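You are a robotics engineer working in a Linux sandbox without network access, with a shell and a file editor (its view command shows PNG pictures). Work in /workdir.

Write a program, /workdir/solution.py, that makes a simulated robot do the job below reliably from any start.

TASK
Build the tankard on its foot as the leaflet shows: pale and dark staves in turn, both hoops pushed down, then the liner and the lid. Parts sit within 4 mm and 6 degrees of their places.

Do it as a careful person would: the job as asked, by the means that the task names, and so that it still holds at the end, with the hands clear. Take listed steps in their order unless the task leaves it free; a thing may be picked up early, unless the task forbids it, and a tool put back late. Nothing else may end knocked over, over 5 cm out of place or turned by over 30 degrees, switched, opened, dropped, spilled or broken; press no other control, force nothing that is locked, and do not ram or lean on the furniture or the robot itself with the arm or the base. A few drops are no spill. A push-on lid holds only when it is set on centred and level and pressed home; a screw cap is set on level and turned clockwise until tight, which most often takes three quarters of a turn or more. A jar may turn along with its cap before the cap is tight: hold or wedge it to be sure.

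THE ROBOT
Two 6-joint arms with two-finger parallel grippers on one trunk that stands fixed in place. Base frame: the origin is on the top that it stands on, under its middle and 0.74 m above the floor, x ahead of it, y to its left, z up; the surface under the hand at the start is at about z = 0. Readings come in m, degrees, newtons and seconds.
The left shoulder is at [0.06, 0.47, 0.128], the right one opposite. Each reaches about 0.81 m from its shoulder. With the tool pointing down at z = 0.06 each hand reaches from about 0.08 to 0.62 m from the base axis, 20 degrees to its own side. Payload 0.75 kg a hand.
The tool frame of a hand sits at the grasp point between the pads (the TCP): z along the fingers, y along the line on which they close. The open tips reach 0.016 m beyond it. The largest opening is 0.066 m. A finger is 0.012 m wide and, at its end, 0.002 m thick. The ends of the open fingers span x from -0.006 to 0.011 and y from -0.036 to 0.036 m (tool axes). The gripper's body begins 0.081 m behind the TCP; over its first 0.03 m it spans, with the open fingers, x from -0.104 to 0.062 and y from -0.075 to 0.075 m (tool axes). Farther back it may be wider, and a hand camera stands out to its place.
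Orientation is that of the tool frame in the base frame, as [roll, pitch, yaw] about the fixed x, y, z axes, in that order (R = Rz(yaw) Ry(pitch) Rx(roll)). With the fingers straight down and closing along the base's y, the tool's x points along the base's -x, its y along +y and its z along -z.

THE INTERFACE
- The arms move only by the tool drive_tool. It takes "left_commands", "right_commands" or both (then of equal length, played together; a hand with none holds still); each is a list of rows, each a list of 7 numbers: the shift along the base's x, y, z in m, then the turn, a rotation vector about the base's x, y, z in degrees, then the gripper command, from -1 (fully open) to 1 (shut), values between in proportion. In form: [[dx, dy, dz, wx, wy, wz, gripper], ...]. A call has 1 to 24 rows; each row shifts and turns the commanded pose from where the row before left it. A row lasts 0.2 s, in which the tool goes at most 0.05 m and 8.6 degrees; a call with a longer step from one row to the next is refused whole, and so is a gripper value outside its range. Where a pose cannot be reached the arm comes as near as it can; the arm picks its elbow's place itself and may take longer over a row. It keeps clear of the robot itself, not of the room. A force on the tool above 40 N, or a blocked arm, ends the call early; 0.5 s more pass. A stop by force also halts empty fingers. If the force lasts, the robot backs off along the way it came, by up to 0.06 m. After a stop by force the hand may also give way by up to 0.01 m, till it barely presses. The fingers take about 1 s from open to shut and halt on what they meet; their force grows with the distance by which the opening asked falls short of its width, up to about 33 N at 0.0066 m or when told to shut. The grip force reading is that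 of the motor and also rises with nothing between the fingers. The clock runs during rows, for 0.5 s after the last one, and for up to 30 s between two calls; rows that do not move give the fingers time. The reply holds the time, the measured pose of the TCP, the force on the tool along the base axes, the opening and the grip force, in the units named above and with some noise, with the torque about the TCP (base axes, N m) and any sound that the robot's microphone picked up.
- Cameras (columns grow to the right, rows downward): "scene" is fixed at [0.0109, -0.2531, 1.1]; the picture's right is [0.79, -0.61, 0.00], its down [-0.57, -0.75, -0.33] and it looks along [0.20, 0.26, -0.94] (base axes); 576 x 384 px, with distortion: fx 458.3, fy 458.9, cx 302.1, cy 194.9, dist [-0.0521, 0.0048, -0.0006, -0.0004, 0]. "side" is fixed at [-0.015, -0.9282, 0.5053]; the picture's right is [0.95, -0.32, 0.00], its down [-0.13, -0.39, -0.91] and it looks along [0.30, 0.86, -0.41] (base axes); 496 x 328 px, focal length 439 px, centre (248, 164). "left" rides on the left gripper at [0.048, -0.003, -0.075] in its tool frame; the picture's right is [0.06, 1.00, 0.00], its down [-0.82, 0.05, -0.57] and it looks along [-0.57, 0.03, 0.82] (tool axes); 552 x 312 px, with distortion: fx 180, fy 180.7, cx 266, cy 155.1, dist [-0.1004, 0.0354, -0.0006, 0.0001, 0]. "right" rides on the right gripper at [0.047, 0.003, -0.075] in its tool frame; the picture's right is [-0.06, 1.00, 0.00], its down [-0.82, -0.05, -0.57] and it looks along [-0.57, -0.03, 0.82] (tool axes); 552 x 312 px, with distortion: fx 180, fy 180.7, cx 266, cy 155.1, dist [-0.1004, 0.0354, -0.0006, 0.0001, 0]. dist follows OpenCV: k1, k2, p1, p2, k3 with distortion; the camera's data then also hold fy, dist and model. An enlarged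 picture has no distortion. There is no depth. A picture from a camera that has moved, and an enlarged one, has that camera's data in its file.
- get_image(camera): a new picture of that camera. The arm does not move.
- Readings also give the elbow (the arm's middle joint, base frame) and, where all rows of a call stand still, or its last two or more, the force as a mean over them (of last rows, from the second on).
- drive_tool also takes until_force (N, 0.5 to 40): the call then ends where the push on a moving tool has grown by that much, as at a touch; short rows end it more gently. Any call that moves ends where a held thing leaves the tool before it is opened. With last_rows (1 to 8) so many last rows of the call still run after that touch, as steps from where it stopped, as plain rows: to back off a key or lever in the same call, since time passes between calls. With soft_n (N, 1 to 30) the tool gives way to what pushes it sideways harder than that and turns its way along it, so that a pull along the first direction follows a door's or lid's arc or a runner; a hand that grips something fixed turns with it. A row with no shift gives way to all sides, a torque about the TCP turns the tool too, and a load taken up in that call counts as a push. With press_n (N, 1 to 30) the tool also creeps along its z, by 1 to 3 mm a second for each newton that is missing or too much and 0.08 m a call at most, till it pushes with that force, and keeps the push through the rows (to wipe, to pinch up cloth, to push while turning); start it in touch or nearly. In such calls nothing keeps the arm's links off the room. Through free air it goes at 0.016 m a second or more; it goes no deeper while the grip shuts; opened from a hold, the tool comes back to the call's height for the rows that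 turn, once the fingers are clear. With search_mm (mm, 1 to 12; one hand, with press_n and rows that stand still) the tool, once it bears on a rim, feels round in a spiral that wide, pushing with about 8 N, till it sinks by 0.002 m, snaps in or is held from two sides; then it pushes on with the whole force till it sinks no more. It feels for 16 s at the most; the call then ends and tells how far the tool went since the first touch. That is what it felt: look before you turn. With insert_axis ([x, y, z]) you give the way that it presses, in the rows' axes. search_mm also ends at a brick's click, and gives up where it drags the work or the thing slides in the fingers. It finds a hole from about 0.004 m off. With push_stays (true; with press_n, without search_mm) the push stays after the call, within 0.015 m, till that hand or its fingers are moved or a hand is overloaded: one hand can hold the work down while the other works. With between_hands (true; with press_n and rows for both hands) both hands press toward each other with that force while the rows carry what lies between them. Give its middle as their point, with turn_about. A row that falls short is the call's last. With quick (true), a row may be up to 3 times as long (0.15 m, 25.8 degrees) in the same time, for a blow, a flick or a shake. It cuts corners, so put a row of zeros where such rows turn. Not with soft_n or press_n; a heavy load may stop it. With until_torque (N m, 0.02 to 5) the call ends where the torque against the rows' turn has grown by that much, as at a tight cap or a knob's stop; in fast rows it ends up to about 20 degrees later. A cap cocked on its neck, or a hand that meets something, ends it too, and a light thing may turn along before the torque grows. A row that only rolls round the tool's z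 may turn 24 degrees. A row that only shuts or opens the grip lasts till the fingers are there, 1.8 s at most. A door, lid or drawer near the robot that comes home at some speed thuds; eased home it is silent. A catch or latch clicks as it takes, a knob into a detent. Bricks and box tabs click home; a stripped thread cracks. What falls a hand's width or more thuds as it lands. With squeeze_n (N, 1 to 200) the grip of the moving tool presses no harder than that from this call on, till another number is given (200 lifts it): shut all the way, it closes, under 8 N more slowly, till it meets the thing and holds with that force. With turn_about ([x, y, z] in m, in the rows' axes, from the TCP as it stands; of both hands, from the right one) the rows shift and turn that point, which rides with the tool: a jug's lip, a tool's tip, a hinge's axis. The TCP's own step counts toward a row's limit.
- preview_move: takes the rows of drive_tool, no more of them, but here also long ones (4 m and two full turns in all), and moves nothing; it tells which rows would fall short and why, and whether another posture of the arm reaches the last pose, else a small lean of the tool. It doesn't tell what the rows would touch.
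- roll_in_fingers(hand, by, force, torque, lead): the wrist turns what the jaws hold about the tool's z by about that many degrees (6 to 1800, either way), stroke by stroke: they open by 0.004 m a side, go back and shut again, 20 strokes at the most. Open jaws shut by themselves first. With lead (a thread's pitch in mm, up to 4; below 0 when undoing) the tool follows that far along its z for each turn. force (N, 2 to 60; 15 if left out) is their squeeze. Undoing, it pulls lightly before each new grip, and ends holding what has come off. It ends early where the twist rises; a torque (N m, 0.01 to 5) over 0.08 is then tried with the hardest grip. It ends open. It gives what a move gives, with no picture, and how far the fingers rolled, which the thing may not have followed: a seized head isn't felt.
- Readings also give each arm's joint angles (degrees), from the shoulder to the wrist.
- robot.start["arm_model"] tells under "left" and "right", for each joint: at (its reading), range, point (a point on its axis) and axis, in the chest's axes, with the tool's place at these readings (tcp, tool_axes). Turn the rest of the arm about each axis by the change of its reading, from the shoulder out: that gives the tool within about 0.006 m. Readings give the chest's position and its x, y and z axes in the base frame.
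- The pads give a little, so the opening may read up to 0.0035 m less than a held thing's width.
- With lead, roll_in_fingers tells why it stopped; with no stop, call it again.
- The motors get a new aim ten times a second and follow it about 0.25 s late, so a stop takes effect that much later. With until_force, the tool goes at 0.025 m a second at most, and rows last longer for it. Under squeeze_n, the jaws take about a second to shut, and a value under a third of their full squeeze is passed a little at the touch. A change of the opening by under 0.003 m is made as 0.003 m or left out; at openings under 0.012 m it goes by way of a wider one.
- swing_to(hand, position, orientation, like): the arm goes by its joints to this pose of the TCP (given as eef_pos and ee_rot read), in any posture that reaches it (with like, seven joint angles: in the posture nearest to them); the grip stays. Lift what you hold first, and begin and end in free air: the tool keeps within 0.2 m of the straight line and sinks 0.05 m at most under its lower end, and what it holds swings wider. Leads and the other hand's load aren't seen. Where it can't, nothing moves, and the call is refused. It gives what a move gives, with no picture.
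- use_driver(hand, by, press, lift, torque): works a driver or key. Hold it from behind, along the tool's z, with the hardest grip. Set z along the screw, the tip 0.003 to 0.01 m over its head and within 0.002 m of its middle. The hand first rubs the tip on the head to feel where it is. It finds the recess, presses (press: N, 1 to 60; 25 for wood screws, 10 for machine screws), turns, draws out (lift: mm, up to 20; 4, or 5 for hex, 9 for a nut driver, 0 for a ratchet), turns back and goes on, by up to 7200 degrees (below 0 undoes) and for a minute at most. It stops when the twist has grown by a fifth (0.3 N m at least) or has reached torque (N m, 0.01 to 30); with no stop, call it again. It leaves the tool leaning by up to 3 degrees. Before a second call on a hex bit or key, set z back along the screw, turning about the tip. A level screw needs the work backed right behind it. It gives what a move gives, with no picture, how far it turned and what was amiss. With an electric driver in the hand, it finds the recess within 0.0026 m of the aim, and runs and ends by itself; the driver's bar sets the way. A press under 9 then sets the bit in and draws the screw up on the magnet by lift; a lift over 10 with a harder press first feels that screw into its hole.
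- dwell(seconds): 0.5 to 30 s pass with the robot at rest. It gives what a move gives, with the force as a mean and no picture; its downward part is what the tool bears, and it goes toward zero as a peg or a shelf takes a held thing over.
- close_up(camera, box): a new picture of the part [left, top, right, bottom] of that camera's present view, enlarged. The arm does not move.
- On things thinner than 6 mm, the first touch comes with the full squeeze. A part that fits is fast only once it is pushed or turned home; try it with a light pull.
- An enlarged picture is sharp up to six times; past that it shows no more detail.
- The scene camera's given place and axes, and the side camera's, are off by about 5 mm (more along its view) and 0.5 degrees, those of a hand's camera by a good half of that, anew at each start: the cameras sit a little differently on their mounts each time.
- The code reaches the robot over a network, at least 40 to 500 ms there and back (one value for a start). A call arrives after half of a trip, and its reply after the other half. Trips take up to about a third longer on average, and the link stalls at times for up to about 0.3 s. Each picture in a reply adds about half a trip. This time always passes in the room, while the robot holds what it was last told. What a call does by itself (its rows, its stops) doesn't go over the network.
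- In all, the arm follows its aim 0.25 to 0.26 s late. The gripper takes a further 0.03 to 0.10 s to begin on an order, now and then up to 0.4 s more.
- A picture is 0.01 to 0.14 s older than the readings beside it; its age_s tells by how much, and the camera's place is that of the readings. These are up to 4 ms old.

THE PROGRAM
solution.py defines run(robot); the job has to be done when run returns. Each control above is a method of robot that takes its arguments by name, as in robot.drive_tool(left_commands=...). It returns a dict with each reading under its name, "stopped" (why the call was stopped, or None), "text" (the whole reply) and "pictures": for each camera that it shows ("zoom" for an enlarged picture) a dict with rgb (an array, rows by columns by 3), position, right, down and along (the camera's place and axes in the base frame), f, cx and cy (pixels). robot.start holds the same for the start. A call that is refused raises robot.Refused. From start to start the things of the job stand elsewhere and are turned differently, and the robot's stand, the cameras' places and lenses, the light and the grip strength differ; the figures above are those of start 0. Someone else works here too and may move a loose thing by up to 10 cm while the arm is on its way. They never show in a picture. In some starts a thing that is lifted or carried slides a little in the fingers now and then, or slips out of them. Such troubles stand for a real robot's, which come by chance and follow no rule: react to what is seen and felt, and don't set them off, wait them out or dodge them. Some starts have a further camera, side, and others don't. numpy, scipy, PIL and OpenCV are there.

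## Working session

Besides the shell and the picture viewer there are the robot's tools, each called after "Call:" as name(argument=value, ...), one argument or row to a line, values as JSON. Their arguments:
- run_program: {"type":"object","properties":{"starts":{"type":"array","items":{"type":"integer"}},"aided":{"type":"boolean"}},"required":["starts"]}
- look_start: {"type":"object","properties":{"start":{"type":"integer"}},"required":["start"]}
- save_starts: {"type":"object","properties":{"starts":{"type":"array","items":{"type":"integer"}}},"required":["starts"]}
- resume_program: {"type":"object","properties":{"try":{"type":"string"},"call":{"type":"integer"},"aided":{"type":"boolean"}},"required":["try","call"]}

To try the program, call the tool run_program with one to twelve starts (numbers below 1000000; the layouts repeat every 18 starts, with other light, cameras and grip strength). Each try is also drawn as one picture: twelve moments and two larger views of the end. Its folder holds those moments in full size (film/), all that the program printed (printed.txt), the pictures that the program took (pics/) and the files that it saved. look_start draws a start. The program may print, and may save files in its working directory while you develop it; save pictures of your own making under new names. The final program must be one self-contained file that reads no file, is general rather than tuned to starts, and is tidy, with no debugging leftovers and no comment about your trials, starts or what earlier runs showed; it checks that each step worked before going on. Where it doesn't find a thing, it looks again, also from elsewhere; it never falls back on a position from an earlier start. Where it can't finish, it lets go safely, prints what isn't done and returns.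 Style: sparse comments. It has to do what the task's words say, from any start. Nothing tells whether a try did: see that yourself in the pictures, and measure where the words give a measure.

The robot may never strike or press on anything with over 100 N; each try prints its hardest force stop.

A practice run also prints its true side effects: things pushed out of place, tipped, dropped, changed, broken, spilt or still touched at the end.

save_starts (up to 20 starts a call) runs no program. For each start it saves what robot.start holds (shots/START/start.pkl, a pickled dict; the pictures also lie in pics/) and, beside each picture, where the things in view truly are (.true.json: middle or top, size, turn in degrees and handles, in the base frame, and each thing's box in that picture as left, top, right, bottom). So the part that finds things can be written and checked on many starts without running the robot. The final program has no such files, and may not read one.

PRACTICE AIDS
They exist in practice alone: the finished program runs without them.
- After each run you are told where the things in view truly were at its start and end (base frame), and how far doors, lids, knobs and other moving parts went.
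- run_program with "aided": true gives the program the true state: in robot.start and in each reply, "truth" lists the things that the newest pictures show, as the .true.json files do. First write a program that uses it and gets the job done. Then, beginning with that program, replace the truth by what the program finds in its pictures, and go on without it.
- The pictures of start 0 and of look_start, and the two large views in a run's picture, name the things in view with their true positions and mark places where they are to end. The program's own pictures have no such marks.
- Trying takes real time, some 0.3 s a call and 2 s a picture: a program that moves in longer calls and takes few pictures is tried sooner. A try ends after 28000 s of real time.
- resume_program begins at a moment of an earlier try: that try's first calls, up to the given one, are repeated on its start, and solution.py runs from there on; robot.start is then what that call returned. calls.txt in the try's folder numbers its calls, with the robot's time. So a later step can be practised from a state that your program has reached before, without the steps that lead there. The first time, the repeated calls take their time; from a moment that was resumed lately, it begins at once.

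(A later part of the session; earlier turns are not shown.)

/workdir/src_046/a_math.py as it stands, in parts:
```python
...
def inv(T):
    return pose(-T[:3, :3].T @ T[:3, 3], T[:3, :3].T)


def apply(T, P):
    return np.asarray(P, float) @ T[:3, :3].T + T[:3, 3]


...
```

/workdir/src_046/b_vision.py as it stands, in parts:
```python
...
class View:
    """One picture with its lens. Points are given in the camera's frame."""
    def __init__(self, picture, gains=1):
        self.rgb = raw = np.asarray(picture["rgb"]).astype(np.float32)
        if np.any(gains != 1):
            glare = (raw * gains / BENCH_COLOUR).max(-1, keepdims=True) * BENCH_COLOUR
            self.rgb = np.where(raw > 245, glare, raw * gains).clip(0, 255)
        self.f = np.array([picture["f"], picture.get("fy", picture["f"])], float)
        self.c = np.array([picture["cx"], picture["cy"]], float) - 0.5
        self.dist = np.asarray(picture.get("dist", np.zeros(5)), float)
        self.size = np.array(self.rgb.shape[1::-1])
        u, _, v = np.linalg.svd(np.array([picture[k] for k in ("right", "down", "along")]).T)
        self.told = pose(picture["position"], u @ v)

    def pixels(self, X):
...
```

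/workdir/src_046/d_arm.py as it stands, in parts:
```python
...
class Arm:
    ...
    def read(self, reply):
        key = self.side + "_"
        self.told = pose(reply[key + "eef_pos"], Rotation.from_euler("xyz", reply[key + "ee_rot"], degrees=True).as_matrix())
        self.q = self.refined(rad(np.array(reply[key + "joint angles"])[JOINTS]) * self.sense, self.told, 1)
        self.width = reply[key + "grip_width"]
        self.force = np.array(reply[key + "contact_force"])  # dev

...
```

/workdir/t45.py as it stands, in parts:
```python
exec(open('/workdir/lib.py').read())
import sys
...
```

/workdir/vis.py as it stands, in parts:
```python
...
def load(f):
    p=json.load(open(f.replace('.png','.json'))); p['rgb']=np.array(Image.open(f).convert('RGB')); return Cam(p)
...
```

Call:
run_program(
  starts=[300,301,302,303,304,305,306,307,308,309,310,311],
)

```text
start 300: the program ran to its end; ended at 951 s after 664 calls; force stops 0; side effects: none; picture: runs/046_start300/film.png
truly, at the start (base frame, m): pale stave middle [0.263, 0.155, 0.067], turned -180.0 degrees; pale stave middle [0.308, 0.155, 0.067], turned -180.0 degrees; pale stave middle [0.353, 0.155, 0.067], turned -180.0 degrees; pale stave middle [0.398, 0.155, 0.067], turned -180.0 degrees; pale stave middle [0.443, 0.155, 0.067], turned -180.0 degrees; pale stave middle [0.488, 0.155, 0.067], turned -180.0 degrees; dark stave middle [0.262, -0.135, 0.067], turned 0.0 degrees; dark stave middle [0.307, -0.135, 0.067], turned 0.0 degrees; dark stave middle [0.352, -0.135, 0.067], turned 0.0 degrees; dark stave middle [0.397, -0.135, 0.067], turned 0.0 degrees; dark stave middle [0.442, -0.135, 0.067], turned 0.0 degrees; dark stave middle [0.487, -0.135, 0.067], turned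 0.0 degrees; plain hoop middle [0.437, 0.282, 0.008], turned 114.0 degrees; handle hoop middle [0.22, -0.262, 0.016], turned -50.0 degrees; steel liner middle [0.573, 0.294, 0.064], turned -142.0 degrees; tankard lid middle [0.553, -0.304, 0.022], turned -141.0 degrees
truly, at the end (base frame, m): pale stave middle [0.329, 0.01, 0.071], turned -89.0 degrees; pale stave middle [0.35, -0.026, 0.071], turned -30.0 degrees; pale stave middle [0.391, -0.025, 0.071], turned 31.0 degrees; pale stave middle [0.411, 0.01, 0.071], turned 91.0 degrees; pale stave middle [0.349, 0.045, 0.071], turned -149.0 degrees; pale stave middle [0.39, 0.046, 0.071], turned 150.0 degrees; dark stave middle [0.334, 0.03, 0.071], turned -119.0 degrees; dark stave middle [0.335, -0.011, 0.071], turned -60.0 degrees; dark stave middle [0.37, -0.031, 0.07], turned 1.0 degrees; dark stave middle [0.369, 0.051, 0.071], turned -180.0 degrees; dark stave middle [0.405, -0.01, 0.071], turned 60.0 degrees; dark stave middle [0.405, 0.031, 0.071], turned 120.0 degrees; plain hoop middle [0.369, 0.01, 0.052], turned 27.0 degrees; handle hoop middle [0.369, -0.009, 0.086], turned -91.0 degrees; steel liner middle [0.37, 0.011, 0.088], turned 169.0 degrees; tankard lid middle [0.369, 0.011, 0.165], turned -97.0 degrees
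The tankard is built.

start 301: the program ran to its end; ended at 1064 s after 637 calls; force stops 0; side effects: none; picture: runs/046_start301/film.png
truly, at the start (base frame, m): pale stave middle [0.163, 0.155, 0.067], turned -180.0 degrees; pale stave middle [0.208, 0.155, 0.067], turned -180.0 degrees; pale stave middle [0.253, 0.155, 0.067], turned -180.0 degrees; pale stave middle [0.298, 0.155, 0.067], turned -180.0 degrees; pale stave middle [0.343, 0.155, 0.067], turned -180.0 degrees; pale stave middle [0.388, 0.155, 0.067], turned -180.0 degrees; dark stave middle [0.162, -0.135, 0.067], turned 0.0 degrees; dark stave middle [0.207, -0.135, 0.067], turned 0.0 degrees; dark stave middle [0.252, -0.135, 0.067], turned 0.0 degrees; dark stave middle [0.297, -0.135, 0.067], turned 0.0 degrees; dark stave middle [0.342, -0.135, 0.067], turned 0.0 degrees; dark stave middle [0.387, -0.135, 0.067], turned 0.0 degrees; plain hoop middle [0.16, 0.298, 0.008], turned -144.0 degrees; handle hoop middle [0.367, -0.352, 0.036], turned -170.0 degrees; steel liner middle [0.335, 0.309, 0.064], turned -59.0 degrees; tankard lid middle [0.389, -0.257, 0.022], turned 164.0 degrees
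truly, at the end (base frame, m): pale stave middle [0.229, 0.008, 0.071], turned -89.0 degrees; pale stave middle [0.251, -0.027, 0.071], turned -29.0 degrees; pale stave middle [0.292, -0.025, 0.071], turned 32.0 degrees; pale stave middle [0.311, 0.011, 0.071], turned 92.0 degrees; pale stave middle [0.249, 0.044, 0.071], turned -148.0 degrees; pale stave middle [0.29, 0.046, 0.071], turned 152.0 degrees; dark stave middle [0.234, 0.029, 0.071], turned -119.0 degrees; dark stave middle [0.235, -0.013, 0.07], turned -59.0 degrees; dark stave middle [0.271, -0.031, 0.07], turned 1.0 degrees; dark stave middle [0.306, -0.01, 0.071], turned 62.0 degrees; dark stave middle [0.269, 0.051, 0.071], turned -178.0 degrees; dark stave middle [0.305, 0.031, 0.071], turned 121.0 degrees; plain hoop middle [0.269, 0.01, 0.052], turned 171.0 degrees; handle hoop middle [0.27, -0.011, 0.084], turned -90.0 degrees; steel liner middle [0.271, 0.009, 0.088], turned -89.0 degrees; tankard lid middle [0.27, 0.01, 0.165], turned -165.0 degrees
The tankard is built.

start 302: the program ran to its end; ended at 874 s after 627 calls; force stops 0; side effects: none; picture: runs/046_start302/film.png
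truly, at the start (base frame, m): pale stave middle [0.262, 0.105, 0.067], turned -180.0 degrees; pale stave middle [0.307, 0.105, 0.067], turned -180.0 degrees; pale stave middle [0.352, 0.105, 0.067], turned -180.0 degrees; pale stave middle [0.397, 0.105, 0.067], turned -180.0 degrees; pale stave middle [0.442, 0.105, 0.067], turned -180.0 degrees; pale stave middle [0.487, 0.105, 0.067], turned -180.0 degrees; dark stave middle [0.263, -0.184, 0.067], turned 0.0 degrees; dark stave middle [0.308, -0.184, 0.067], turned 0.0 degrees; dark stave middle [0.353, -0.184, 0.067], turned 0.0 degrees; dark stave middle [0.398, -0.184, 0.067], turned 0.0 degrees; dark stave middle [0.443, -0.184, 0.067], turned 0.0 degrees; dark stave middle [0.488, -0.184, 0.067], turned 0.0 degrees; plain hoop middle [0.177, 0.205, 0.008], turned 145.0 degrees; handle hoop middle [0.315, -0.302, 0.041], turned -180.0 degrees; steel liner middle [0.379, 0.204, 0.064], turned 126.0 degrees; tankard lid middle [0.459, -0.358, 0.022], turned 55.0 degrees
truly, at the end (base frame, m): pale stave middle [0.329, -0.04, 0.071], turned -90.0 degrees; pale stave middle [0.349, -0.076, 0.071], turned -30.0 degrees; pale stave middle [0.349, -0.004, 0.071], turned -150.0 degrees; pale stave middle [0.391, -0.075, 0.071], turned 31.0 degrees; pale stave middle [0.411, -0.039, 0.071], turned 91.0 degrees; pale stave middle [0.39, -0.004, 0.071], turned 150.0 degrees; dark stave middle [0.334, -0.019, 0.071], turned -120.0 degrees; dark stave middle [0.334, -0.061, 0.071], turned -60.0 degrees; dark stave middle [0.37, -0.081, 0.07], turned 0.0 degrees; dark stave middle [0.406, -0.06, 0.071], turned 61.0 degrees; dark stave middle [0.37, 0.001, 0.071], turned -180.0 degrees; dark stave middle [0.405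, -0.019, 0.071], turned 121.0 degrees; plain hoop middle [0.369, -0.04, 0.052], turned 147.0 degrees; handle hoop middle [0.369, -0.06, 0.086], turned -91.0 degrees; steel liner middle [0.371, -0.04, 0.088], turned 107.0 degrees; tankard lid middle [0.37, -0.039, 0.165], turned 85.0 degrees
The tankard is built.

start 303: the program ran to its end; ended at 1370 s after 714 calls; force stops 0; side effects: none; picture: runs/046_start303/film.png
truly, at the start (base frame, m): pale stave middle [0.213, 0.155, 0.067], turned -180.0 degrees; pale stave middle [0.258, 0.155, 0.067], turned -180.0 degrees; pale stave middle [0.303, 0.155, 0.067], turned -180.0 degrees; pale stave middle [0.348, 0.155, 0.067], turned -180.0 degrees; pale stave middle [0.393, 0.155, 0.067], turned -180.0 degrees; pale stave middle [0.438, 0.155, 0.067], turned -180.0 degrees; dark stave middle [0.212, -0.135, 0.067], turned 0.0 degrees; dark stave middle [0.257, -0.135, 0.067], turned 0.0 degrees; dark stave middle [0.302, -0.135, 0.067], turned 0.0 degrees; dark stave middle [0.347, -0.135, 0.067], turned 0.0 degrees; dark stave middle [0.392, -0.135, 0.067], turned 0.0 degrees; dark stave middle [0.437, -0.135, 0.067], turned 0.0 degrees; plain hoop middle [0.496, 0.305, 0.008], turned -117.0 degrees; handle hoop middle [0.147, -0.257, 0.016], turned 134.0 degrees; steel liner middle [0.261, 0.299, 0.064], turned 19.0 degrees; tankard lid middle [0.448, -0.291, 0.022], turned -25.0 degrees
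truly, at the end (base frame, m): pale stave middle [0.28, 0.01, 0.071], turned -90.0 degrees; pale stave middle [0.301, -0.025, 0.071], turned -30.0 degrees; pale stave middle [0.342, -0.025, 0.071], turned 30.0 degrees; pale stave middle [0.362, 0.01, 0.071], turned 90.0 degrees; pale stave middle [0.3, 0.045, 0.071], turned -150.0 degrees; pale stave middle [0.341, 0.045, 0.071], turned 151.0 degrees; dark stave middle [0.285, 0.03, 0.071], turned -120.0 degrees; dark stave middle [0.285, -0.011, 0.071], turned -60.0 degrees; dark stave middle [0.321, -0.031, 0.071], turned 0.0 degrees; dark stave middle [0.321, 0.051, 0.071], turned 180.0 degrees; dark stave middle [0.356, -0.01, 0.071], turned 60.0 degrees; dark stave middle [0.356, 0.03, 0.071], turned 121.0 degrees; plain hoop middle [0.321, 0.01, 0.052], turned -132.0 degrees; handle hoop middle [0.321, -0.011, 0.084], turned -90.0 degrees; steel liner middle [0.321, 0.01, 0.088], turned 21.0 degrees; tankard lid middle [0.321, 0.011, 0.165], turned 6.0 degrees
The tankard is built.

start 304: the program ran to its end; ended at 1203 s after 646 calls; force stops 0; side effects: none; picture: runs/046_start304/film.png
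truly, at the start (base frame, m): pale stave middle [0.162, 0.105, 0.067], turned -180.0 degrees; pale stave middle [0.207, 0.105, 0.067], turned -180.0 degrees; pale stave middle [0.252, 0.105, 0.067], turned -180.0 degrees; pale stave middle [0.297, 0.105, 0.067], turned -180.0 degrees; pale stave middle [0.342, 0.105, 0.067], turned -180.0 degrees; pale stave middle [0.387, 0.105, 0.067], turned -180.0 degrees; dark stave middle [0.163, -0.184, 0.067], turned 0.0 degrees; dark stave middle [0.208, -0.184, 0.067], turned 0.0 degrees; dark stave middle [0.253, -0.184, 0.067], turned 0.0 degrees; dark stave middle [0.298, -0.184, 0.067], turned 0.0 degrees; dark stave middle [0.343, -0.184, 0.067], turned 0.0 degrees; dark stave middle [0.388, -0.184, 0.067], turned 0.0 degrees; plain hoop middle [0.068, 0.288, 0.008], turned 36.0 degrees; handle hoop middle [0.018, -0.224, 0.016], turned -80.0 degrees; steel liner middle [0.457, 0.278, 0.064], turned 2.0 degrees; tankard lid middle [0.366, -0.281, 0.022], turned 99.0 degrees
truly, at the end (base frame, m): pale stave middle [0.229, -0.041, 0.071], turned -89.0 degrees; pale stave middle [0.25, -0.076, 0.071], turned -30.0 degrees; pale stave middle [0.291, -0.076, 0.071], turned 31.0 degrees; pale stave middle [0.31, -0.04, 0.071], turned 90.0 degrees; pale stave middle [0.249, -0.005, 0.071], turned -150.0 degrees; pale stave middle [0.29, -0.005, 0.071], turned 152.0 degrees; dark stave middle [0.234, -0.021, 0.071], turned -120.0 degrees; dark stave middle [0.235, -0.061, 0.071], turned -60.0 degrees; dark stave middle [0.27, -0.081, 0.071], turned 1.0 degrees; dark stave middle [0.305, -0.06, 0.071], turned 61.0 degrees; dark stave middle [0.269, 0.0, 0.071], turned -179.0 degrees; dark stave middle [0.305, -0.019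, 0.071], turned 122.0 degrees; plain hoop middle [0.271, -0.04, 0.052], turned 97.0 degrees; handle hoop middle [0.269, -0.061, 0.083], turned -91.0 degrees; steel liner middle [0.27, -0.041, 0.088], turned -21.0 degrees; tankard lid middle [0.27, -0.041, 0.165], turned 144.0 degrees
The tankard is built.

start 305: the program ran to its end; ended at 1013 s after 694 calls; force stops 0; side effects: none; picture: runs/046_start305/film.png
truly, at the start (base frame, m): pale stave middle [0.213, 0.105, 0.067], turned -180.0 degrees; pale stave middle [0.258, 0.105, 0.067], turned -180.0 degrees; pale stave middle [0.303, 0.105, 0.067], turned -180.0 degrees; pale stave middle [0.348, 0.105, 0.067], turned -180.0 degrees; pale stave middle [0.393, 0.105, 0.067], turned -180.0 degrees; pale stave middle [0.438, 0.105, 0.067], turned -180.0 degrees; dark stave middle [0.212, -0.185, 0.067], turned 0.0 degrees; dark stave middle [0.257, -0.185, 0.067], turned 0.0 degrees; dark stave middle [0.302, -0.185, 0.067], turned 0.0 degrees; dark stave middle [0.347, -0.185, 0.067], turned 0.0 degrees; dark stave middle [0.392, -0.185, 0.067], turned 0.0 degrees; dark stave middle [0.437, -0.185, 0.067], turned 0.0 degrees; plain hoop middle [0.25, 0.23, 0.008], turned -85.0 degrees; handle hoop middle [0.265, -0.302, 0.041], turned -180.0 degrees; steel liner middle [0.427, 0.189, 0.064], turned -174.0 degrees; tankard lid middle [0.438, -0.322, 0.022], turned -121.0 degrees
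truly, at the end (base frame, m): pale stave middle [0.279, -0.041, 0.071], turned -88.0 degrees; pale stave middle [0.3, -0.076, 0.071], turned -30.0 degrees; pale stave middle [0.34, -0.076, 0.071], turned 31.0 degrees; pale stave middle [0.36, -0.04, 0.071], turned 90.0 degrees; pale stave middle [0.299, -0.005, 0.071], turned -150.0 degrees; pale stave middle [0.34, -0.005, 0.071], turned 151.0 degrees; dark stave middle [0.284, -0.02, 0.071], turned -120.0 degrees; dark stave middle [0.285, -0.062, 0.071], turned -60.0 degrees; dark stave middle [0.32, -0.082, 0.071], turned 1.0 degrees; dark stave middle [0.355, -0.061, 0.071], turned 61.0 degrees; dark stave middle [0.32, 0.0, 0.071], turned -180.0 degrees; dark stave middle [0.355, -0.02, 0.071], turned 121.0 degrees; plain hoop middle [0.319, -0.04, 0.052], turned 125.0 degrees; handle hoop middle [0.32, -0.061, 0.083], turned -91.0 degrees; steel liner middle [0.32, -0.041, 0.088], turned 174.0 degrees; tankard lid middle [0.319, -0.041, 0.165], turned -91.0 degrees
The tankard is built.

start 306: the program ran to its end; ended at 1080 s after 674 calls; force stops 0; side effects: none; picture: runs/046_start306/film.png
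truly, at the start (base frame, m): pale stave middle [0.212, 0.105, 0.067], turned -180.0 degrees; pale stave middle [0.257, 0.105, 0.067], turned -180.0 degrees; pale stave middle [0.302, 0.105, 0.067], turned -180.0 degrees; pale stave middle [0.347, 0.105, 0.067], turned -180.0 degrees; pale stave middle [0.392, 0.105, 0.067], turned -180.0 degrees; pale stave middle [0.437, 0.105, 0.067], turned -180.0 degrees; dark stave middle [0.213, -0.184, 0.067], turned 0.0 degrees; dark stave middle [0.258, -0.184, 0.067], turned 0.0 degrees; dark stave middle [0.303, -0.184, 0.067], turned 0.0 degrees; dark stave middle [0.348, -0.184, 0.067], turned 0.0 degrees; dark stave middle [0.393, -0.184, 0.067], turned 0.0 degrees; dark stave middle [0.438, -0.184, 0.067], turned 0.0 degrees; plain hoop middle [0.119, 0.286, 0.008], turned 166.0 degrees; handle hoop middle [0.339, -0.383, 0.016], turned -160.0 degrees; steel liner middle [0.329, 0.244, 0.064], turned 71.0 degrees; tankard lid middle [0.498, -0.362, 0.022], turned -164.0 degrees
truly, at the end (base frame, m): pale stave middle [0.279, -0.041, 0.071], turned -89.0 degrees; pale stave middle [0.299, -0.076, 0.071], turned -30.0 degrees; pale stave middle [0.34, -0.076, 0.071], turned 31.0 degrees; pale stave middle [0.36, -0.04, 0.071], turned 90.0 degrees; pale stave middle [0.298, -0.006, 0.071], turned -150.0 degrees; pale stave middle [0.339, -0.005, 0.071], turned 151.0 degrees; dark stave middle [0.284, -0.021, 0.071], turned -119.0 degrees; dark stave middle [0.284, -0.062, 0.071], turned -60.0 degrees; dark stave middle [0.32, -0.082, 0.071], turned 1.0 degrees; dark stave middle [0.355, -0.061, 0.071], turned 61.0 degrees; dark stave middle [0.319, 0.0, 0.071], turned -179.0 degrees; dark stave middle [0.355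, -0.02, 0.071], turned 122.0 degrees; plain hoop middle [0.319, -0.04, 0.052], turned 90.0 degrees; handle hoop middle [0.319, -0.061, 0.083], turned -91.0 degrees; steel liner middle [0.319, -0.041, 0.088], turned 36.0 degrees; tankard lid middle [0.32, -0.041, 0.165], turned -105.0 degrees
The tankard is built.

start 307: the program ran to its end; ended at 1095 s after 662 calls; force stops 0; side effects: none; picture: runs/046_start307/film.png
truly, at the start (base frame, m): pale stave middle [0.262, 0.155, 0.067], turned -180.0 degrees; pale stave middle [0.307, 0.155, 0.067], turned -180.0 degrees; pale stave middle [0.352, 0.155, 0.067], turned -180.0 degrees; pale stave middle [0.397, 0.155, 0.067], turned -180.0 degrees; pale stave middle [0.442, 0.155, 0.067], turned -180.0 degrees; pale stave middle [0.487, 0.155, 0.067], turned -180.0 degrees; dark stave middle [0.263, -0.134, 0.067], turned 0.0 degrees; dark stave middle [0.308, -0.134, 0.067], turned 0.0 degrees; dark stave middle [0.353, -0.134, 0.067], turned 0.0 degrees; dark stave middle [0.398, -0.134, 0.067], turned 0.0 degrees; dark stave middle [0.443, -0.134, 0.067], turned 0.0 degrees; dark stave middle [0.488, -0.134, 0.067], turned 0.0 degrees; plain hoop middle [0.223, 0.038, 0.008], turned -59.0 degrees; handle hoop middle [0.248, -0.372, 0.016], turned 132.0 degrees; steel liner middle [0.41, 0.252, 0.064], turned -153.0 degrees; tankard lid middle [0.452, -0.326, 0.022], turned -80.0 degrees
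truly, at the end (base frame, m): pale stave middle [0.329, 0.009, 0.071], turned -89.0 degrees; pale stave middle [0.351, -0.026, 0.071], turned -29.0 degrees; pale stave middle [0.391, -0.025, 0.071], turned 31.0 degrees; pale stave middle [0.412, 0.011, 0.071], turned 91.0 degrees; pale stave middle [0.35, 0.046, 0.071], turned -150.0 degrees; pale stave middle [0.39, 0.046, 0.071], turned 150.0 degrees; dark stave middle [0.335, 0.03, 0.071], turned -120.0 degrees; dark stave middle [0.335, -0.011, 0.071], turned -59.0 degrees; dark stave middle [0.371, -0.031, 0.07], turned 0.0 degrees; dark stave middle [0.37, 0.051, 0.071], turned -180.0 degrees; dark stave middle [0.406, -0.01, 0.071], turned 61.0 degrees; dark stave middle [0.406, 0.031, 0.071], turned 121.0 degrees; plain hoop middle [0.371, 0.011, 0.052], turned -106.0 degrees; handle hoop middle [0.371, -0.009, 0.086], turned -90.0 degrees; steel liner middle [0.372, 0.011, 0.088], turned 175.0 degrees; tankard lid middle [0.371, 0.012, 0.165], turned -34.0 degrees
The tankard is built.

start 308: the program ran to its end; ended at 955 s after 658 calls; force stops 0; side effects: none; picture: runs/046_start308/film.png
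truly, at the start (base frame, m): pale stave middle [0.262, 0.105, 0.067], turned -180.0 degrees; pale stave middle [0.307, 0.105, 0.067], turned -180.0 degrees; pale stave middle [0.352, 0.105, 0.067], turned -180.0 degrees; pale stave middle [0.397, 0.105, 0.067], turned -180.0 degrees; pale stave middle [0.442, 0.105, 0.067], turned -180.0 degrees; pale stave middle [0.487, 0.105, 0.067], turned -180.0 degrees; dark stave middle [0.263, -0.184, 0.067], turned 0.0 degrees; dark stave middle [0.308, -0.184, 0.067], turned 0.0 degrees; dark stave middle [0.353, -0.184, 0.067], turned 0.0 degrees; dark stave middle [0.398, -0.184, 0.067], turned 0.0 degrees; dark stave middle [0.443, -0.184, 0.067], turned 0.0 degrees; dark stave middle [0.488, -0.184, 0.067], turned 0.0 degrees; plain hoop middle [0.254, 0.264, 0.008], turned -172.0 degrees; handle hoop middle [0.217, -0.345, 0.016], turned -12.0 degrees; steel liner middle [0.39, 0.242, 0.064], turned 67.0 degrees; tankard lid middle [0.472, -0.375, 0.022], turned -37.0 degrees
truly, at the end (base frame, m): pale stave middle [0.33, -0.04, 0.071], turned -90.0 degrees; pale stave middle [0.35, -0.075, 0.071], turned -30.0 degrees; pale stave middle [0.391, -0.075, 0.071], turned 30.0 degrees; pale stave middle [0.35, -0.004, 0.071], turned -150.0 degrees; pale stave middle [0.411, -0.04, 0.071], turned 90.0 degrees; pale stave middle [0.391, -0.004, 0.071], turned 150.0 degrees; dark stave middle [0.335, -0.019, 0.071], turned -120.0 degrees; dark stave middle [0.335, -0.06, 0.071], turned -60.0 degrees; dark stave middle [0.371, -0.081, 0.071], turned 0.0 degrees; dark stave middle [0.406, -0.06, 0.071], turned 60.0 degrees; dark stave middle [0.37, 0.001, 0.071], turned 180.0 degrees; dark stave middle [0.406,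 -0.019, 0.071], turned 121.0 degrees; plain hoop middle [0.37, -0.041, 0.052], turned 142.0 degrees; handle hoop middle [0.371, -0.061, 0.084], turned -89.0 degrees; steel liner middle [0.371, -0.04, 0.088], turned 58.0 degrees; tankard lid middle [0.371, -0.039, 0.165], turned 8.0 degrees
The tankard is built.

start 309: the program ran to its end; ended at 932 s after 660 calls; force stops 0; side effects: none; picture: runs/046_start309/film.png
truly, at the start (base frame, m): pale stave middle [0.262, 0.155, 0.067], turned -180.0 degrees; pale stave middle [0.307, 0.155, 0.067], turned -180.0 degrees; pale stave middle [0.352, 0.155, 0.067], turned -180.0 degrees; pale stave middle [0.397, 0.155, 0.067], turned -180.0 degrees; pale stave middle [0.442, 0.155, 0.067], turned -180.0 degrees; pale stave middle [0.487, 0.155, 0.067], turned -180.0 degrees; dark stave middle [0.263, -0.134, 0.067], turned 0.0 degrees; dark stave middle [0.308, -0.134, 0.067], turned 0.0 degrees; dark stave middle [0.353, -0.134, 0.067], turned 0.0 degrees; dark stave middle [0.398, -0.134, 0.067], turned 0.0 degrees; dark stave middle [0.443, -0.134, 0.067], turned 0.0 degrees; dark stave middle [0.488, -0.134, 0.067], turned 0.0 degrees; plain hoop middle [0.154, 0.057, 0.008], turned -82.0 degrees; handle hoop middle [0.136, -0.19, 0.016], turned -96.0 degrees; steel liner middle [0.464, 0.265, 0.064], turned -108.0 degrees; tankard lid middle [0.551, -0.29, 0.022], turned 86.0 degrees
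truly, at the end (base frame, m): pale stave middle [0.329, 0.009, 0.071], turned -90.0 degrees; pale stave middle [0.349, -0.026, 0.071], turned -31.0 degrees; pale stave middle [0.39, -0.026, 0.071], turned 30.0 degrees; pale stave middle [0.411, 0.009, 0.071], turned 89.0 degrees; pale stave middle [0.349, 0.045, 0.071], turned -151.0 degrees; pale stave middle [0.39, 0.045, 0.071], turned 150.0 degrees; dark stave middle [0.334, 0.03, 0.071], turned -121.0 degrees; dark stave middle [0.334, -0.011, 0.071], turned -60.0 degrees; dark stave middle [0.37, -0.031, 0.071], turned 0.0 degrees; dark stave middle [0.405, -0.011, 0.071], turned 60.0 degrees; dark stave middle [0.37, 0.05, 0.071], turned 179.0 degrees; dark stave middle [0.405, 0.03, 0.071], turned 120.0 degrees; plain hoop middle [0.369, 0.01, 0.052], turned 139.0 degrees; handle hoop middle [0.37, -0.011, 0.083], turned -90.0 degrees; steel liner middle [0.37, 0.008, 0.088], turned -145.0 degrees; tankard lid middle [0.369, 0.009, 0.165], turned 116.0 degrees
The tankard is built.

start 310: the program ran to its end; ended at 1113 s after 684 calls; force stops 0; side effects: none; picture: runs/046_start310/film.png
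truly, at the start (base frame, m): pale stave middle [0.212, 0.105, 0.067], turned -180.0 degrees; pale stave middle [0.257, 0.105, 0.067], turned -180.0 degrees; pale stave middle [0.302, 0.105, 0.067], turned -180.0 degrees; pale stave middle [0.347, 0.105, 0.067], turned -180.0 degrees; pale stave middle [0.392, 0.105, 0.067], turned -180.0 degrees; pale stave middle [0.437, 0.105, 0.067], turned -180.0 degrees; dark stave middle [0.213, -0.184, 0.067], turned 0.0 degrees; dark stave middle [0.258, -0.184, 0.067], turned 0.0 degrees; dark stave middle [0.303, -0.184, 0.067], turned 0.0 degrees; dark stave middle [0.348, -0.184, 0.067], turned 0.0 degrees; dark stave middle [0.393, -0.184, 0.067], turned 0.0 degrees; dark stave middle [0.438, -0.184, 0.067], turned 0.0 degrees; plain hoop middle [0.207, 0.264, 0.008], turned 51.0 degrees; handle hoop middle [0.009, -0.293, 0.016], turned 36.0 degrees; steel liner middle [0.515, 0.275, 0.064], turned -138.0 degrees; tankard lid middle [0.417, -0.34, 0.022], turned -140.0 degrees
truly, at the end (base frame, m): pale stave middle [0.279, -0.039, 0.071], turned -90.0 degrees; pale stave middle [0.3, -0.075, 0.071], turned -29.0 degrees; pale stave middle [0.341, -0.075, 0.071], turned 30.0 degrees; pale stave middle [0.362, -0.039, 0.071], turned 91.0 degrees; pale stave middle [0.3, -0.004, 0.071], turned -150.0 degrees; pale stave middle [0.341, -0.004, 0.071], turned 150.0 degrees; dark stave middle [0.285, -0.019, 0.071], turned -120.0 degrees; dark stave middle [0.285, -0.06, 0.071], turned -60.0 degrees; dark stave middle [0.321, -0.081, 0.07], turned 0.0 degrees; dark stave middle [0.356, -0.06, 0.071], turned 61.0 degrees; dark stave middle [0.321, 0.002, 0.071], turned 180.0 degrees; plain hoop middle [0.321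, -0.039, 0.052], turned -68.0 degrees; handle hoop middle [0.322, -0.059, 0.086], turned -88.0 degrees; steel liner middle [0.322, -0.04, 0.088], turned 172.0 degrees; tankard lid middle [0.321, -0.04, 0.165], turned -94.0 degrees; star knob middle [0.225, 0.37, 0.014], turned 90.0 degrees
The tankard is built.

start 311: the program ran to its end; ended at 1136 s after 679 calls; force stops 0; side effects: none; picture: runs/046_start311/film.png
truly, at the start (base frame, m): pale stave middle [0.263, 0.155, 0.067], turned -180.0 degrees; pale stave middle [0.308, 0.155, 0.067], turned -180.0 degrees; pale stave middle [0.353, 0.155, 0.067], turned -180.0 degrees; pale stave middle [0.398, 0.155, 0.067], turned -180.0 degrees; pale stave middle [0.443, 0.155, 0.067], turned -180.0 degrees; pale stave middle [0.488, 0.155, 0.067], turned -180.0 degrees; dark stave middle [0.262, -0.135, 0.067], turned 0.0 degrees; dark stave middle [0.307, -0.135, 0.067], turned 0.0 degrees; dark stave middle [0.352, -0.135, 0.067], turned 0.0 degrees; dark stave middle [0.397, -0.135, 0.067], turned 0.0 degrees; dark stave middle [0.442, -0.135, 0.067], turned 0.0 degrees; dark stave middle [0.487, -0.135, 0.067], turned 0.0 degrees; plain hoop middle [0.163, 0.056, 0.008], turned -83.0 degrees; handle hoop middle [0.085, -0.165, 0.016], turned -53.0 degrees; steel liner middle [0.089, 0.19, 0.064], turned -109.0 degrees; tankard lid middle [0.435, -0.274, 0.022], turned -46.0 degrees
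truly, at the end (base frame, m): pale stave middle [0.329, 0.009, 0.071], turned -90.0 degrees; pale stave middle [0.351, -0.025, 0.071], turned -30.0 degrees; pale stave middle [0.392, -0.025, 0.071], turned 31.0 degrees; pale stave middle [0.411, 0.011, 0.071], turned 91.0 degrees; pale stave middle [0.349, 0.045, 0.071], turned -150.0 degrees; pale stave middle [0.391, 0.046, 0.071], turned 152.0 degrees; dark stave middle [0.335, 0.03, 0.071], turned -120.0 degrees; dark stave middle [0.336, -0.011, 0.071], turned -59.0 degrees; dark stave middle [0.371, -0.031, 0.071], turned 1.0 degrees; dark stave middle [0.406, -0.01, 0.071], turned 61.0 degrees; dark stave middle [0.37, 0.051, 0.071], turned -178.0 degrees; dark stave middle [0.406, 0.031, 0.071], turned 122.0 degrees; plain hoop middle [0.371, 0.011, 0.052], turned 146.0 degrees; handle hoop middle [0.37, -0.01, 0.083], turned -91.0 degrees; steel liner middle [0.371, 0.01, 0.088], turned -84.0 degrees; tankard lid middle [0.372, 0.01, 0.165], turned -60.0 degrees
The tankard is built.
```

```bash
cd /workdir; python3 - <<'EOF'
import cv2,numpy as np,glob,os,json
d='runs/046_start310/pics/'
z=sorted(glob.glob(d+'*_zoom.png'))
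# pictures after the staves are all in (first pair of zooms by both hands), and the last ones
pos=[np.array(json.load(open(p[:-4]+'.json'))['position']) for p in z]
k=[i for i in range(len(z)-1) if pos[i][1]>0.05 and pos[i+1][1]<-0.12 and pos[i][0]<0.2 and pos[i+1][0]<0.2][0]
names=[z[k],z[k+1],z[-4],z[-3]]
ims=[]
for n in names:
    im=cv2.resize(cv2.imread(n),(640,362)); cv2.putText(im,os.path.basename(n),(5,20),0,0.6,(0,255,255),2); ims.append(im)
f=sorted(glob.glob('runs/046_start310/film/*.png'))
for n in (f[0],f[-1]):
    im=cv2.imread(n); h,w=im.shape[:2]; ims.append(cv2.resize(im[:int(h*.72),int(w*.2):int(w*.95)],(640,362),interpolation=cv2.INTER_CUBIC))
cv2.imwrite('v/a310.png',np.vstack([np.hstack(ims[i:i+2]) for i in (0,2,4)]))
EOF
grep -l "star knob" shots/4/pics/*.true.json shots/1012/pics/*.true.json shots/1030/pics/*.true.json 2>/dev/null | head -3
for s in 300 301 302 303 304 305 306 307 308 309 310 311; do awk '{printf "%s", ($4=="drive_tool"?"d":($4=="get_image"?"I":($4=="close_up"?"Z":"S")))}' runs/046_start$s/calls.txt | sed 's/.*ZdddZd*Id*IdIdIZZdddI/#/' | tail -c 300 | sed "s/^/$s /"; echo; done
```

```text
300 dZddddIdddddddZIddddddddZddIddIdIdIZZdddIZZZZZZZddZddddZdddIZIZdddZIZdddddIddIdIdIZZdddIdddddddIddIdIdIZZdIdIZZdddIZZddZdddddZdddIZIZdddZIZdZIZdddddddddIddIdIdIZZdddIdddddddIddIdIdIZZdIdIZZdddZddddddZdddIZIZdddddZIZdZIZdddddddIddIdIdIZZdIdIZZdIdIZZdddZddddZdddIZIZdddZIZddddddIddIdIdIZZdIdIZZdIdIZZdd
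301 dddddZdddIZIZdddddZIZdddddIddIdIdIZZddddIddddddddIddIdIdIZZdIdIZZdddIZZddZdddddddddddIddIZZdddIZddZdddddZddddIZIZdddZIZdZIZdddddddIddIdIdIZZddddIdddddddIddIdIdIZZdIdIZZdddZddddZdddIZIZdddZIZdZIZdddddddIddIdIdIZZdIdIZZdIdIZZdddZdddddZdddIZIZdddZIZddddddIddIdIdIZZdddIddddddddddIddIdIdIZZdIdIZZdIdIZZdd
302 ddZIdddZddddIddddddZIdddddddZddIddIdIdIZZdddIZZZZddZddddZdddIZIZdddZIZdddddIddIdIdIZZdddIdddddddIddIdIdIZZdIdIZZdddZddddZddddIZIZdddZIZdZIZddddddddIddIdIdIZZdddIdddddddIddIdIdIZZdIdIZZdddZddddddZdddIZIZdddddZIZdZIZdddddddIddIdIdIZZdIdIZZdIdIZZdddIZddZdddddZdddIZIZdddZIZddddddIddIdIdIZZdIdIZZdIdIZZdd
303 ddZddIddIdIdIZZdddIZZZZZZZZZZdIZZZZZddZddddZdddIZIZdddZIZdddddIddIdIdIZZddddIddddddddddIddIdIdIZZdIdIZZdddIZZdddZdddddZddddIZIZdddZIZdZIZdddddddddIddIdIdIZZdddIddddddIddIdIdIZZdIdIZZdddZddddZdddIZIZdddddZIZdddddZIZdZIZdddddddIddIdIdIZZdIdIZZdIdIZZdddZdddddZdddIZIZdddZIZddddddIddIdIdIZZdIdIZZdIdIZZdd
304 dIZdIZZZZZZdIZZZdIZZZZZZddZddddZdddIZIZddddZIZdddddIddIdIdIZZdddIdddddddIddIdIdIZZdIdIZZdddIZZZZdIZddZdddddZdddIZIZdddZIZdZIZdddddddIddIdIdIZZdddIddddddddIddIdIdIZZdIdIZZdddZdddddddZdddIZIZdddddZIZdZIZdZIZdddddZIZdZIZdddddddIddIdIdIZZdIdIZZdIdIZZdddZdddddZdddIZIZddddZIZddddddIddIdIdIZZdIdIZZdIdIZZdd
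305 dddddZddIddIdIdIZZdddIZZZZZZZZdIZZddZdddddZddddIZIZdddZIZdddddIddIdIdIZZdddIddddddIddIdIdIZZdIdIZZdddZdddddddZddddIZIZddddddZIZdZIZdddddddddIddIdIdIZZdddIddddddddddIddIdIdIZZdIdIZZdddZdddddddZdddIZIZddddddZIZdZIZdddddddIddIdIdIZZdIdIZZdIdIZZdddIZddZdddddZdddIZIZdddddZIZddddddIddIdIdIZZdIdIZZdIdIZZdd
306 IZZZZZZZZddZdddddZddddIZIZdddddddZIZdddddIddIdIdIZZdddIdddddddIddIdIdIZZdIdIZZdddIZZddZddddZdddIZIZddddZIZdZIZdddddddddddIddIdIdIZZddddIdddddddddIddIdIdIZZdIdIZZdddZddddZdddIZIZddddddZIZdZIZdddddddddddIddIdIdIZZdIdIZZdIdIZZdddZdddddZdddIZIZddddZIZddddddIddIdIdIZZdddIdddddddddIddIdIdIZZdIdIZZdIdIZZdd
307 dddIdddddddZIdddddddZddIddIdIdIZZdddIZZZZZdIZZZZdIZddZdddddZdddIZIZdddZIZdddddIddIdIdIZZdddIdddddddIddIdIdIZZdIdIZZdddIZZddZddddZddddIZIZdddddZIZdZIZddddddddIddIdIdIZZdddIddddddIddIdIdIZZdIdIZZdddZddddZdddIZIZdddZIZdZIZdddddddIddIdIdIZZdIdIZZdIdIZZdddZddddZdddIZIZdddZIZddddddIddIdIdIZZdIdIZZdIdIZZdd
308 dZddddIddddddddZIddddddZddIddIdIdIZZdddIZZZZZZddZdddddZdddIZIZdddZIZdddddIddIdIdIZZdddIdddddddIddIdIdIZZdIdIZZdddIZZddZdddddZdddIZIZdddZIZdZIZddddddddddddIddIdIdIZZddddIdddddddIddIdIdIZZdIdIZZdddZddddZdddIZIZddddZIZdZIZdddddddIddIdIdIZZdIdIZZdIdIZZdddZddddZdddIZIZdddZIZddddddIddIdIdIZZdIdIZZdIdIZZdd
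309 dddddddZIdddddddZddIddIdIdIZZdddIZZdIZZZZZZdIZZddZddddZddddIZIZdddZIZdddddIddIdIdIZZdddIddddddIddIdIdIZZdIdIZZdddZddddZdddIZIZddddddZIZdZIZdddddddIddIdIdIZZdddIdddddddIddIdIdIZZdIdIZZdddZdddddZdddIZIZddddZIZdZIZddddddddddIddIdIdIZZdIdIZZdIdIZZdddIZddZdddddZdddIZIZdddZIZddddddIddIdIdIZZdIdIZZdIdIZZdd
310 dddIZZZZZddZddddZddddIZIZdddZIZdddddIddIdIdIZZdddIddddddddIddIdIdIZZdIdIZZdddIZZZZZdIZdddZddddddZddddIZIZddddZIZdZIZddddddddIddIdIdIZZddddIddddddddddIddIdIdIZZdIdIZZdddZdddddZdddIZIZdddZIZdZIZdddddddddIddIdIdIZZdIdIZZdIdIZZdddZddddddZdddIZIZddddZIZddddddIddIdIdIZZdddIddddddddIddIdIdIZZdIdIZZdIdIZZdd
311 dddddZddIddIdIdIZZdddIZZZZdIZZZZZZZdIZZZZZddZddddZddddIZIZdddZIZdddddIddIdIdIZZdddIddddddIddIdIdIZZdIdIZZdddIZZZZdIZddZddddZdddIZIZddddddddZIZdZIZddddddddIddIdIdIZZdddIddddddIddIdIdIZZdIdIZZdddZddddZdddIZIZdddZIZdZIZdddddddddIddIdIdIZZdIdIZZdIdIZZdddZdddddZdddIZIZdddZIZddddddIddIdIdIZZdIdIZZdIdIZZdd
```

View /workdir/v/a310.png

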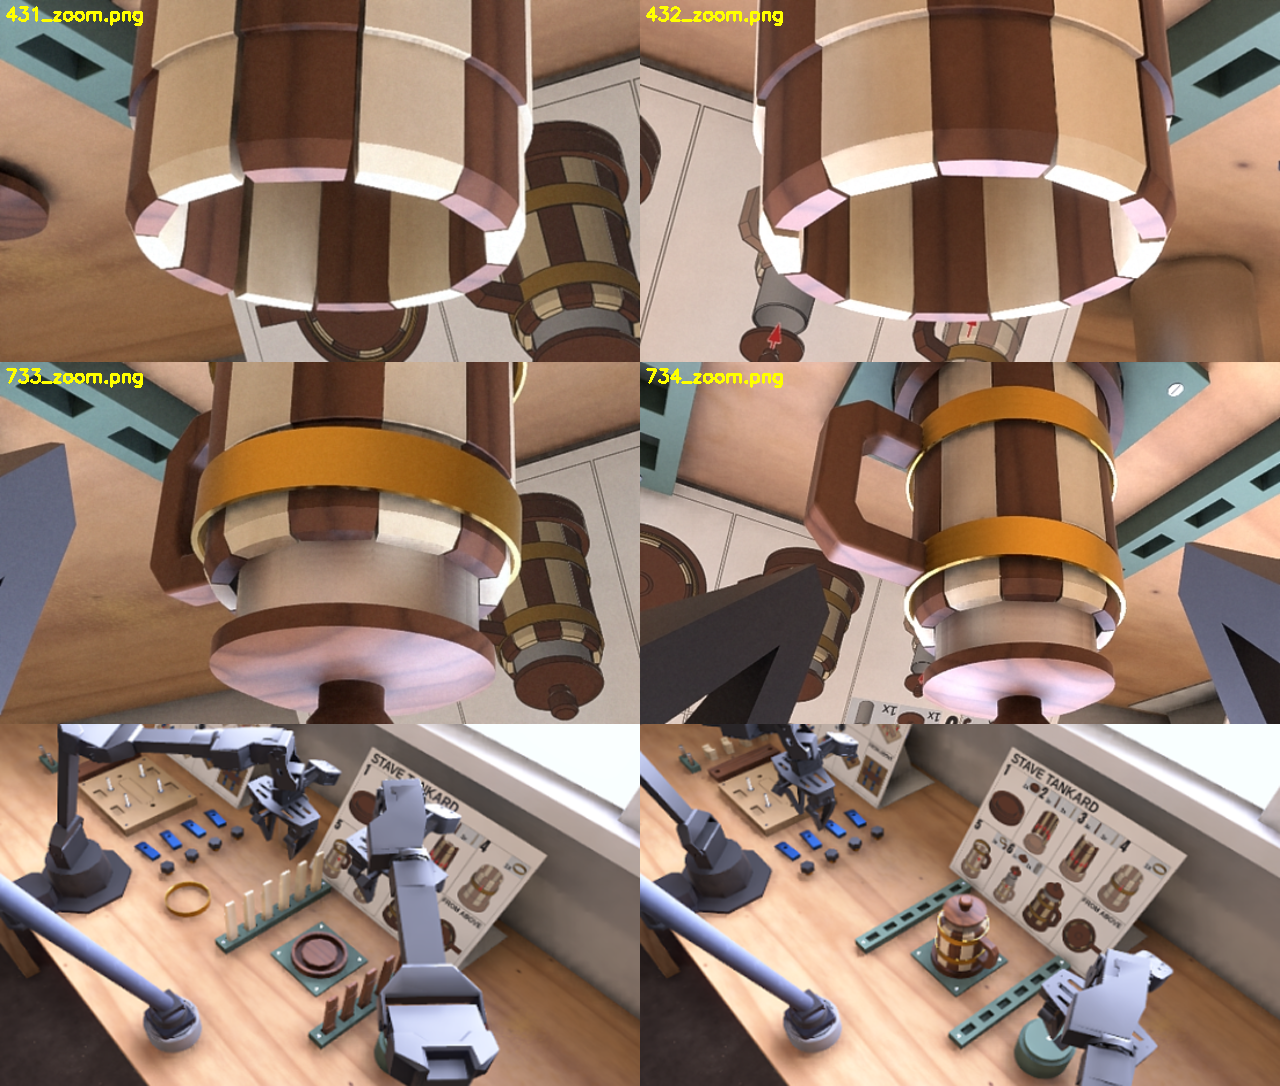

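```bash
cd /workdir && python3 - <<'EOF'
exec(open('/workdir/lib.py').read())
import json,glob,re
j=json.load(open('runs/046_start310/pics/000_scene.json')); a=cv2.imread('runs/046_start310/pics/000_scene.png')
v=View(dict(j,rgb=a)); uv=v.pixels(apply(inv(v.told),[[0.225,0.37,0.014]]))[0]; print('knob at pixel',uv, a.shape)
f=sorted(glob.glob('runs/046_start310/film/*.png')); ims=[cv2.imread(p) for p in f]; print(ims[0].shape)
k=ims[0].shape[1]/a.shape[1]; x,y=(uv*k).astype(int)
crops=[cv2.resize(im[max(0,y-50):y+40,x-50:x+70],(420,315),interpolation=cv2.INTER_CUBIC) for im in (ims[0],ims[1],ims[6],ims[8],ims[9],ims[-1])]
cv2.imwrite('v/k310.png',np.vstack([np.hstack(crops[:3]),np.hstack(crops[3:])]))
for s in range(300,312):
    t=''.join({'drive_tool':'d','get_image':'I','close_up':'Z'}.get(l.split()[3],'S') for l in open(f'runs/046_start{s}/calls.txt'))
    k=t.index('dIdIZZ'); 
    print(s,'stave grips',len(re.findall(r'I(?:Z)?d{4,}(?:Zd+)?ZI',t[:k])),'part grips',len(re.findall(r'Zd{4,}Zd+IZIZ',t[k:])),'looks at the ring',t[k:].count('dIdIZZ'),'swings',t.count('S'), 'first',t[k:k+45])
EOF
```

```text
knob at pixel [221.87 108.24] (384, 576, 3)
(400, 640, 3)
300 stave grips 16 part grips 4 looks at the ring 13 swings 0 first dIdIZZdddIZZZZZZZddZddddZdddIZIZdddZIZdddddId
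301 stave grips 12 part grips 4 looks at the ring 14 swings 0 first dIdIZZdddIZZZZZZddZdddddZdddIZIZdddddZIZddddd
302 stave grips 14 part grips 4 looks at the ring 13 swings 0 first dIdIZZdddIZZZZddZddddZdddIZIZdddZIZdddddIddId
303 stave grips 17 part grips 4 looks at the ring 13 swings 0 first dIdIZZdddIZZZZZZZZZZdIZZZZZddZddddZdddIZIZddd
304 stave grips 13 part grips 4 looks at the ring 13 swings 0 first dIdIZZdddIZZZZdIZZZZdIZdIZZZZZZdIZZZdIZZZZZZd
305 stave grips 17 part grips 4 looks at the ring 13 swings 0 first dIdIZZdddIZZZZZZZZdIZZddZdddddZddddIZIZdddZIZ
306 stave grips 14 part grips 4 looks at the ring 14 swings 0 first dIdIZZdddIZZZZZZZZddZdddddZddddIZIZdddddddZIZ
307 stave grips 15 part grips 4 looks at the ring 13 swings 0 first dIdIZZdddIZZZZZdIZZZZdIZddZdddddZdddIZIZdddZI
308 stave grips 14 part grips 4 looks at the ring 13 swings 0 first dIdIZZdddIZZZZZZddZdddddZdddIZIZdddZIZdddddId
309 stave grips 15 part grips 4 looks at the ring 13 swings 0 first dIdIZZdddIZZdIZZZZZZdIZZddZddddZddddIZIZdddZI
310 stave grips 14 part grips 4 looks at the ring 14 swings 0 first dIdIZZdddIZZZZZddZddddZddddIZIZdddZIZdddddIdd
311 stave grips 15 part grips 4 looks at the ring 13 swings 0 first dIdIZZdddIZZZZdIZZZZZZZdIZZZZZddZddddZddddIZI
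```

View /workdir/v/k310.png

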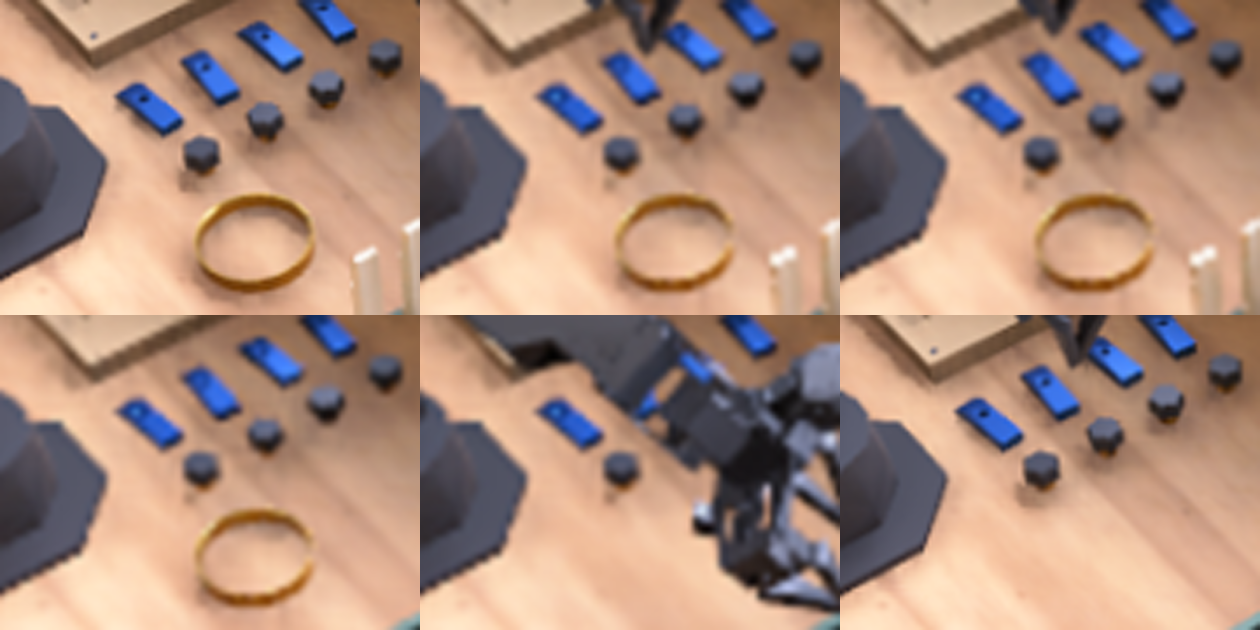

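```bash
cd /workdir && cmp solution.py final_046.py && echo same
```

```text
same
```

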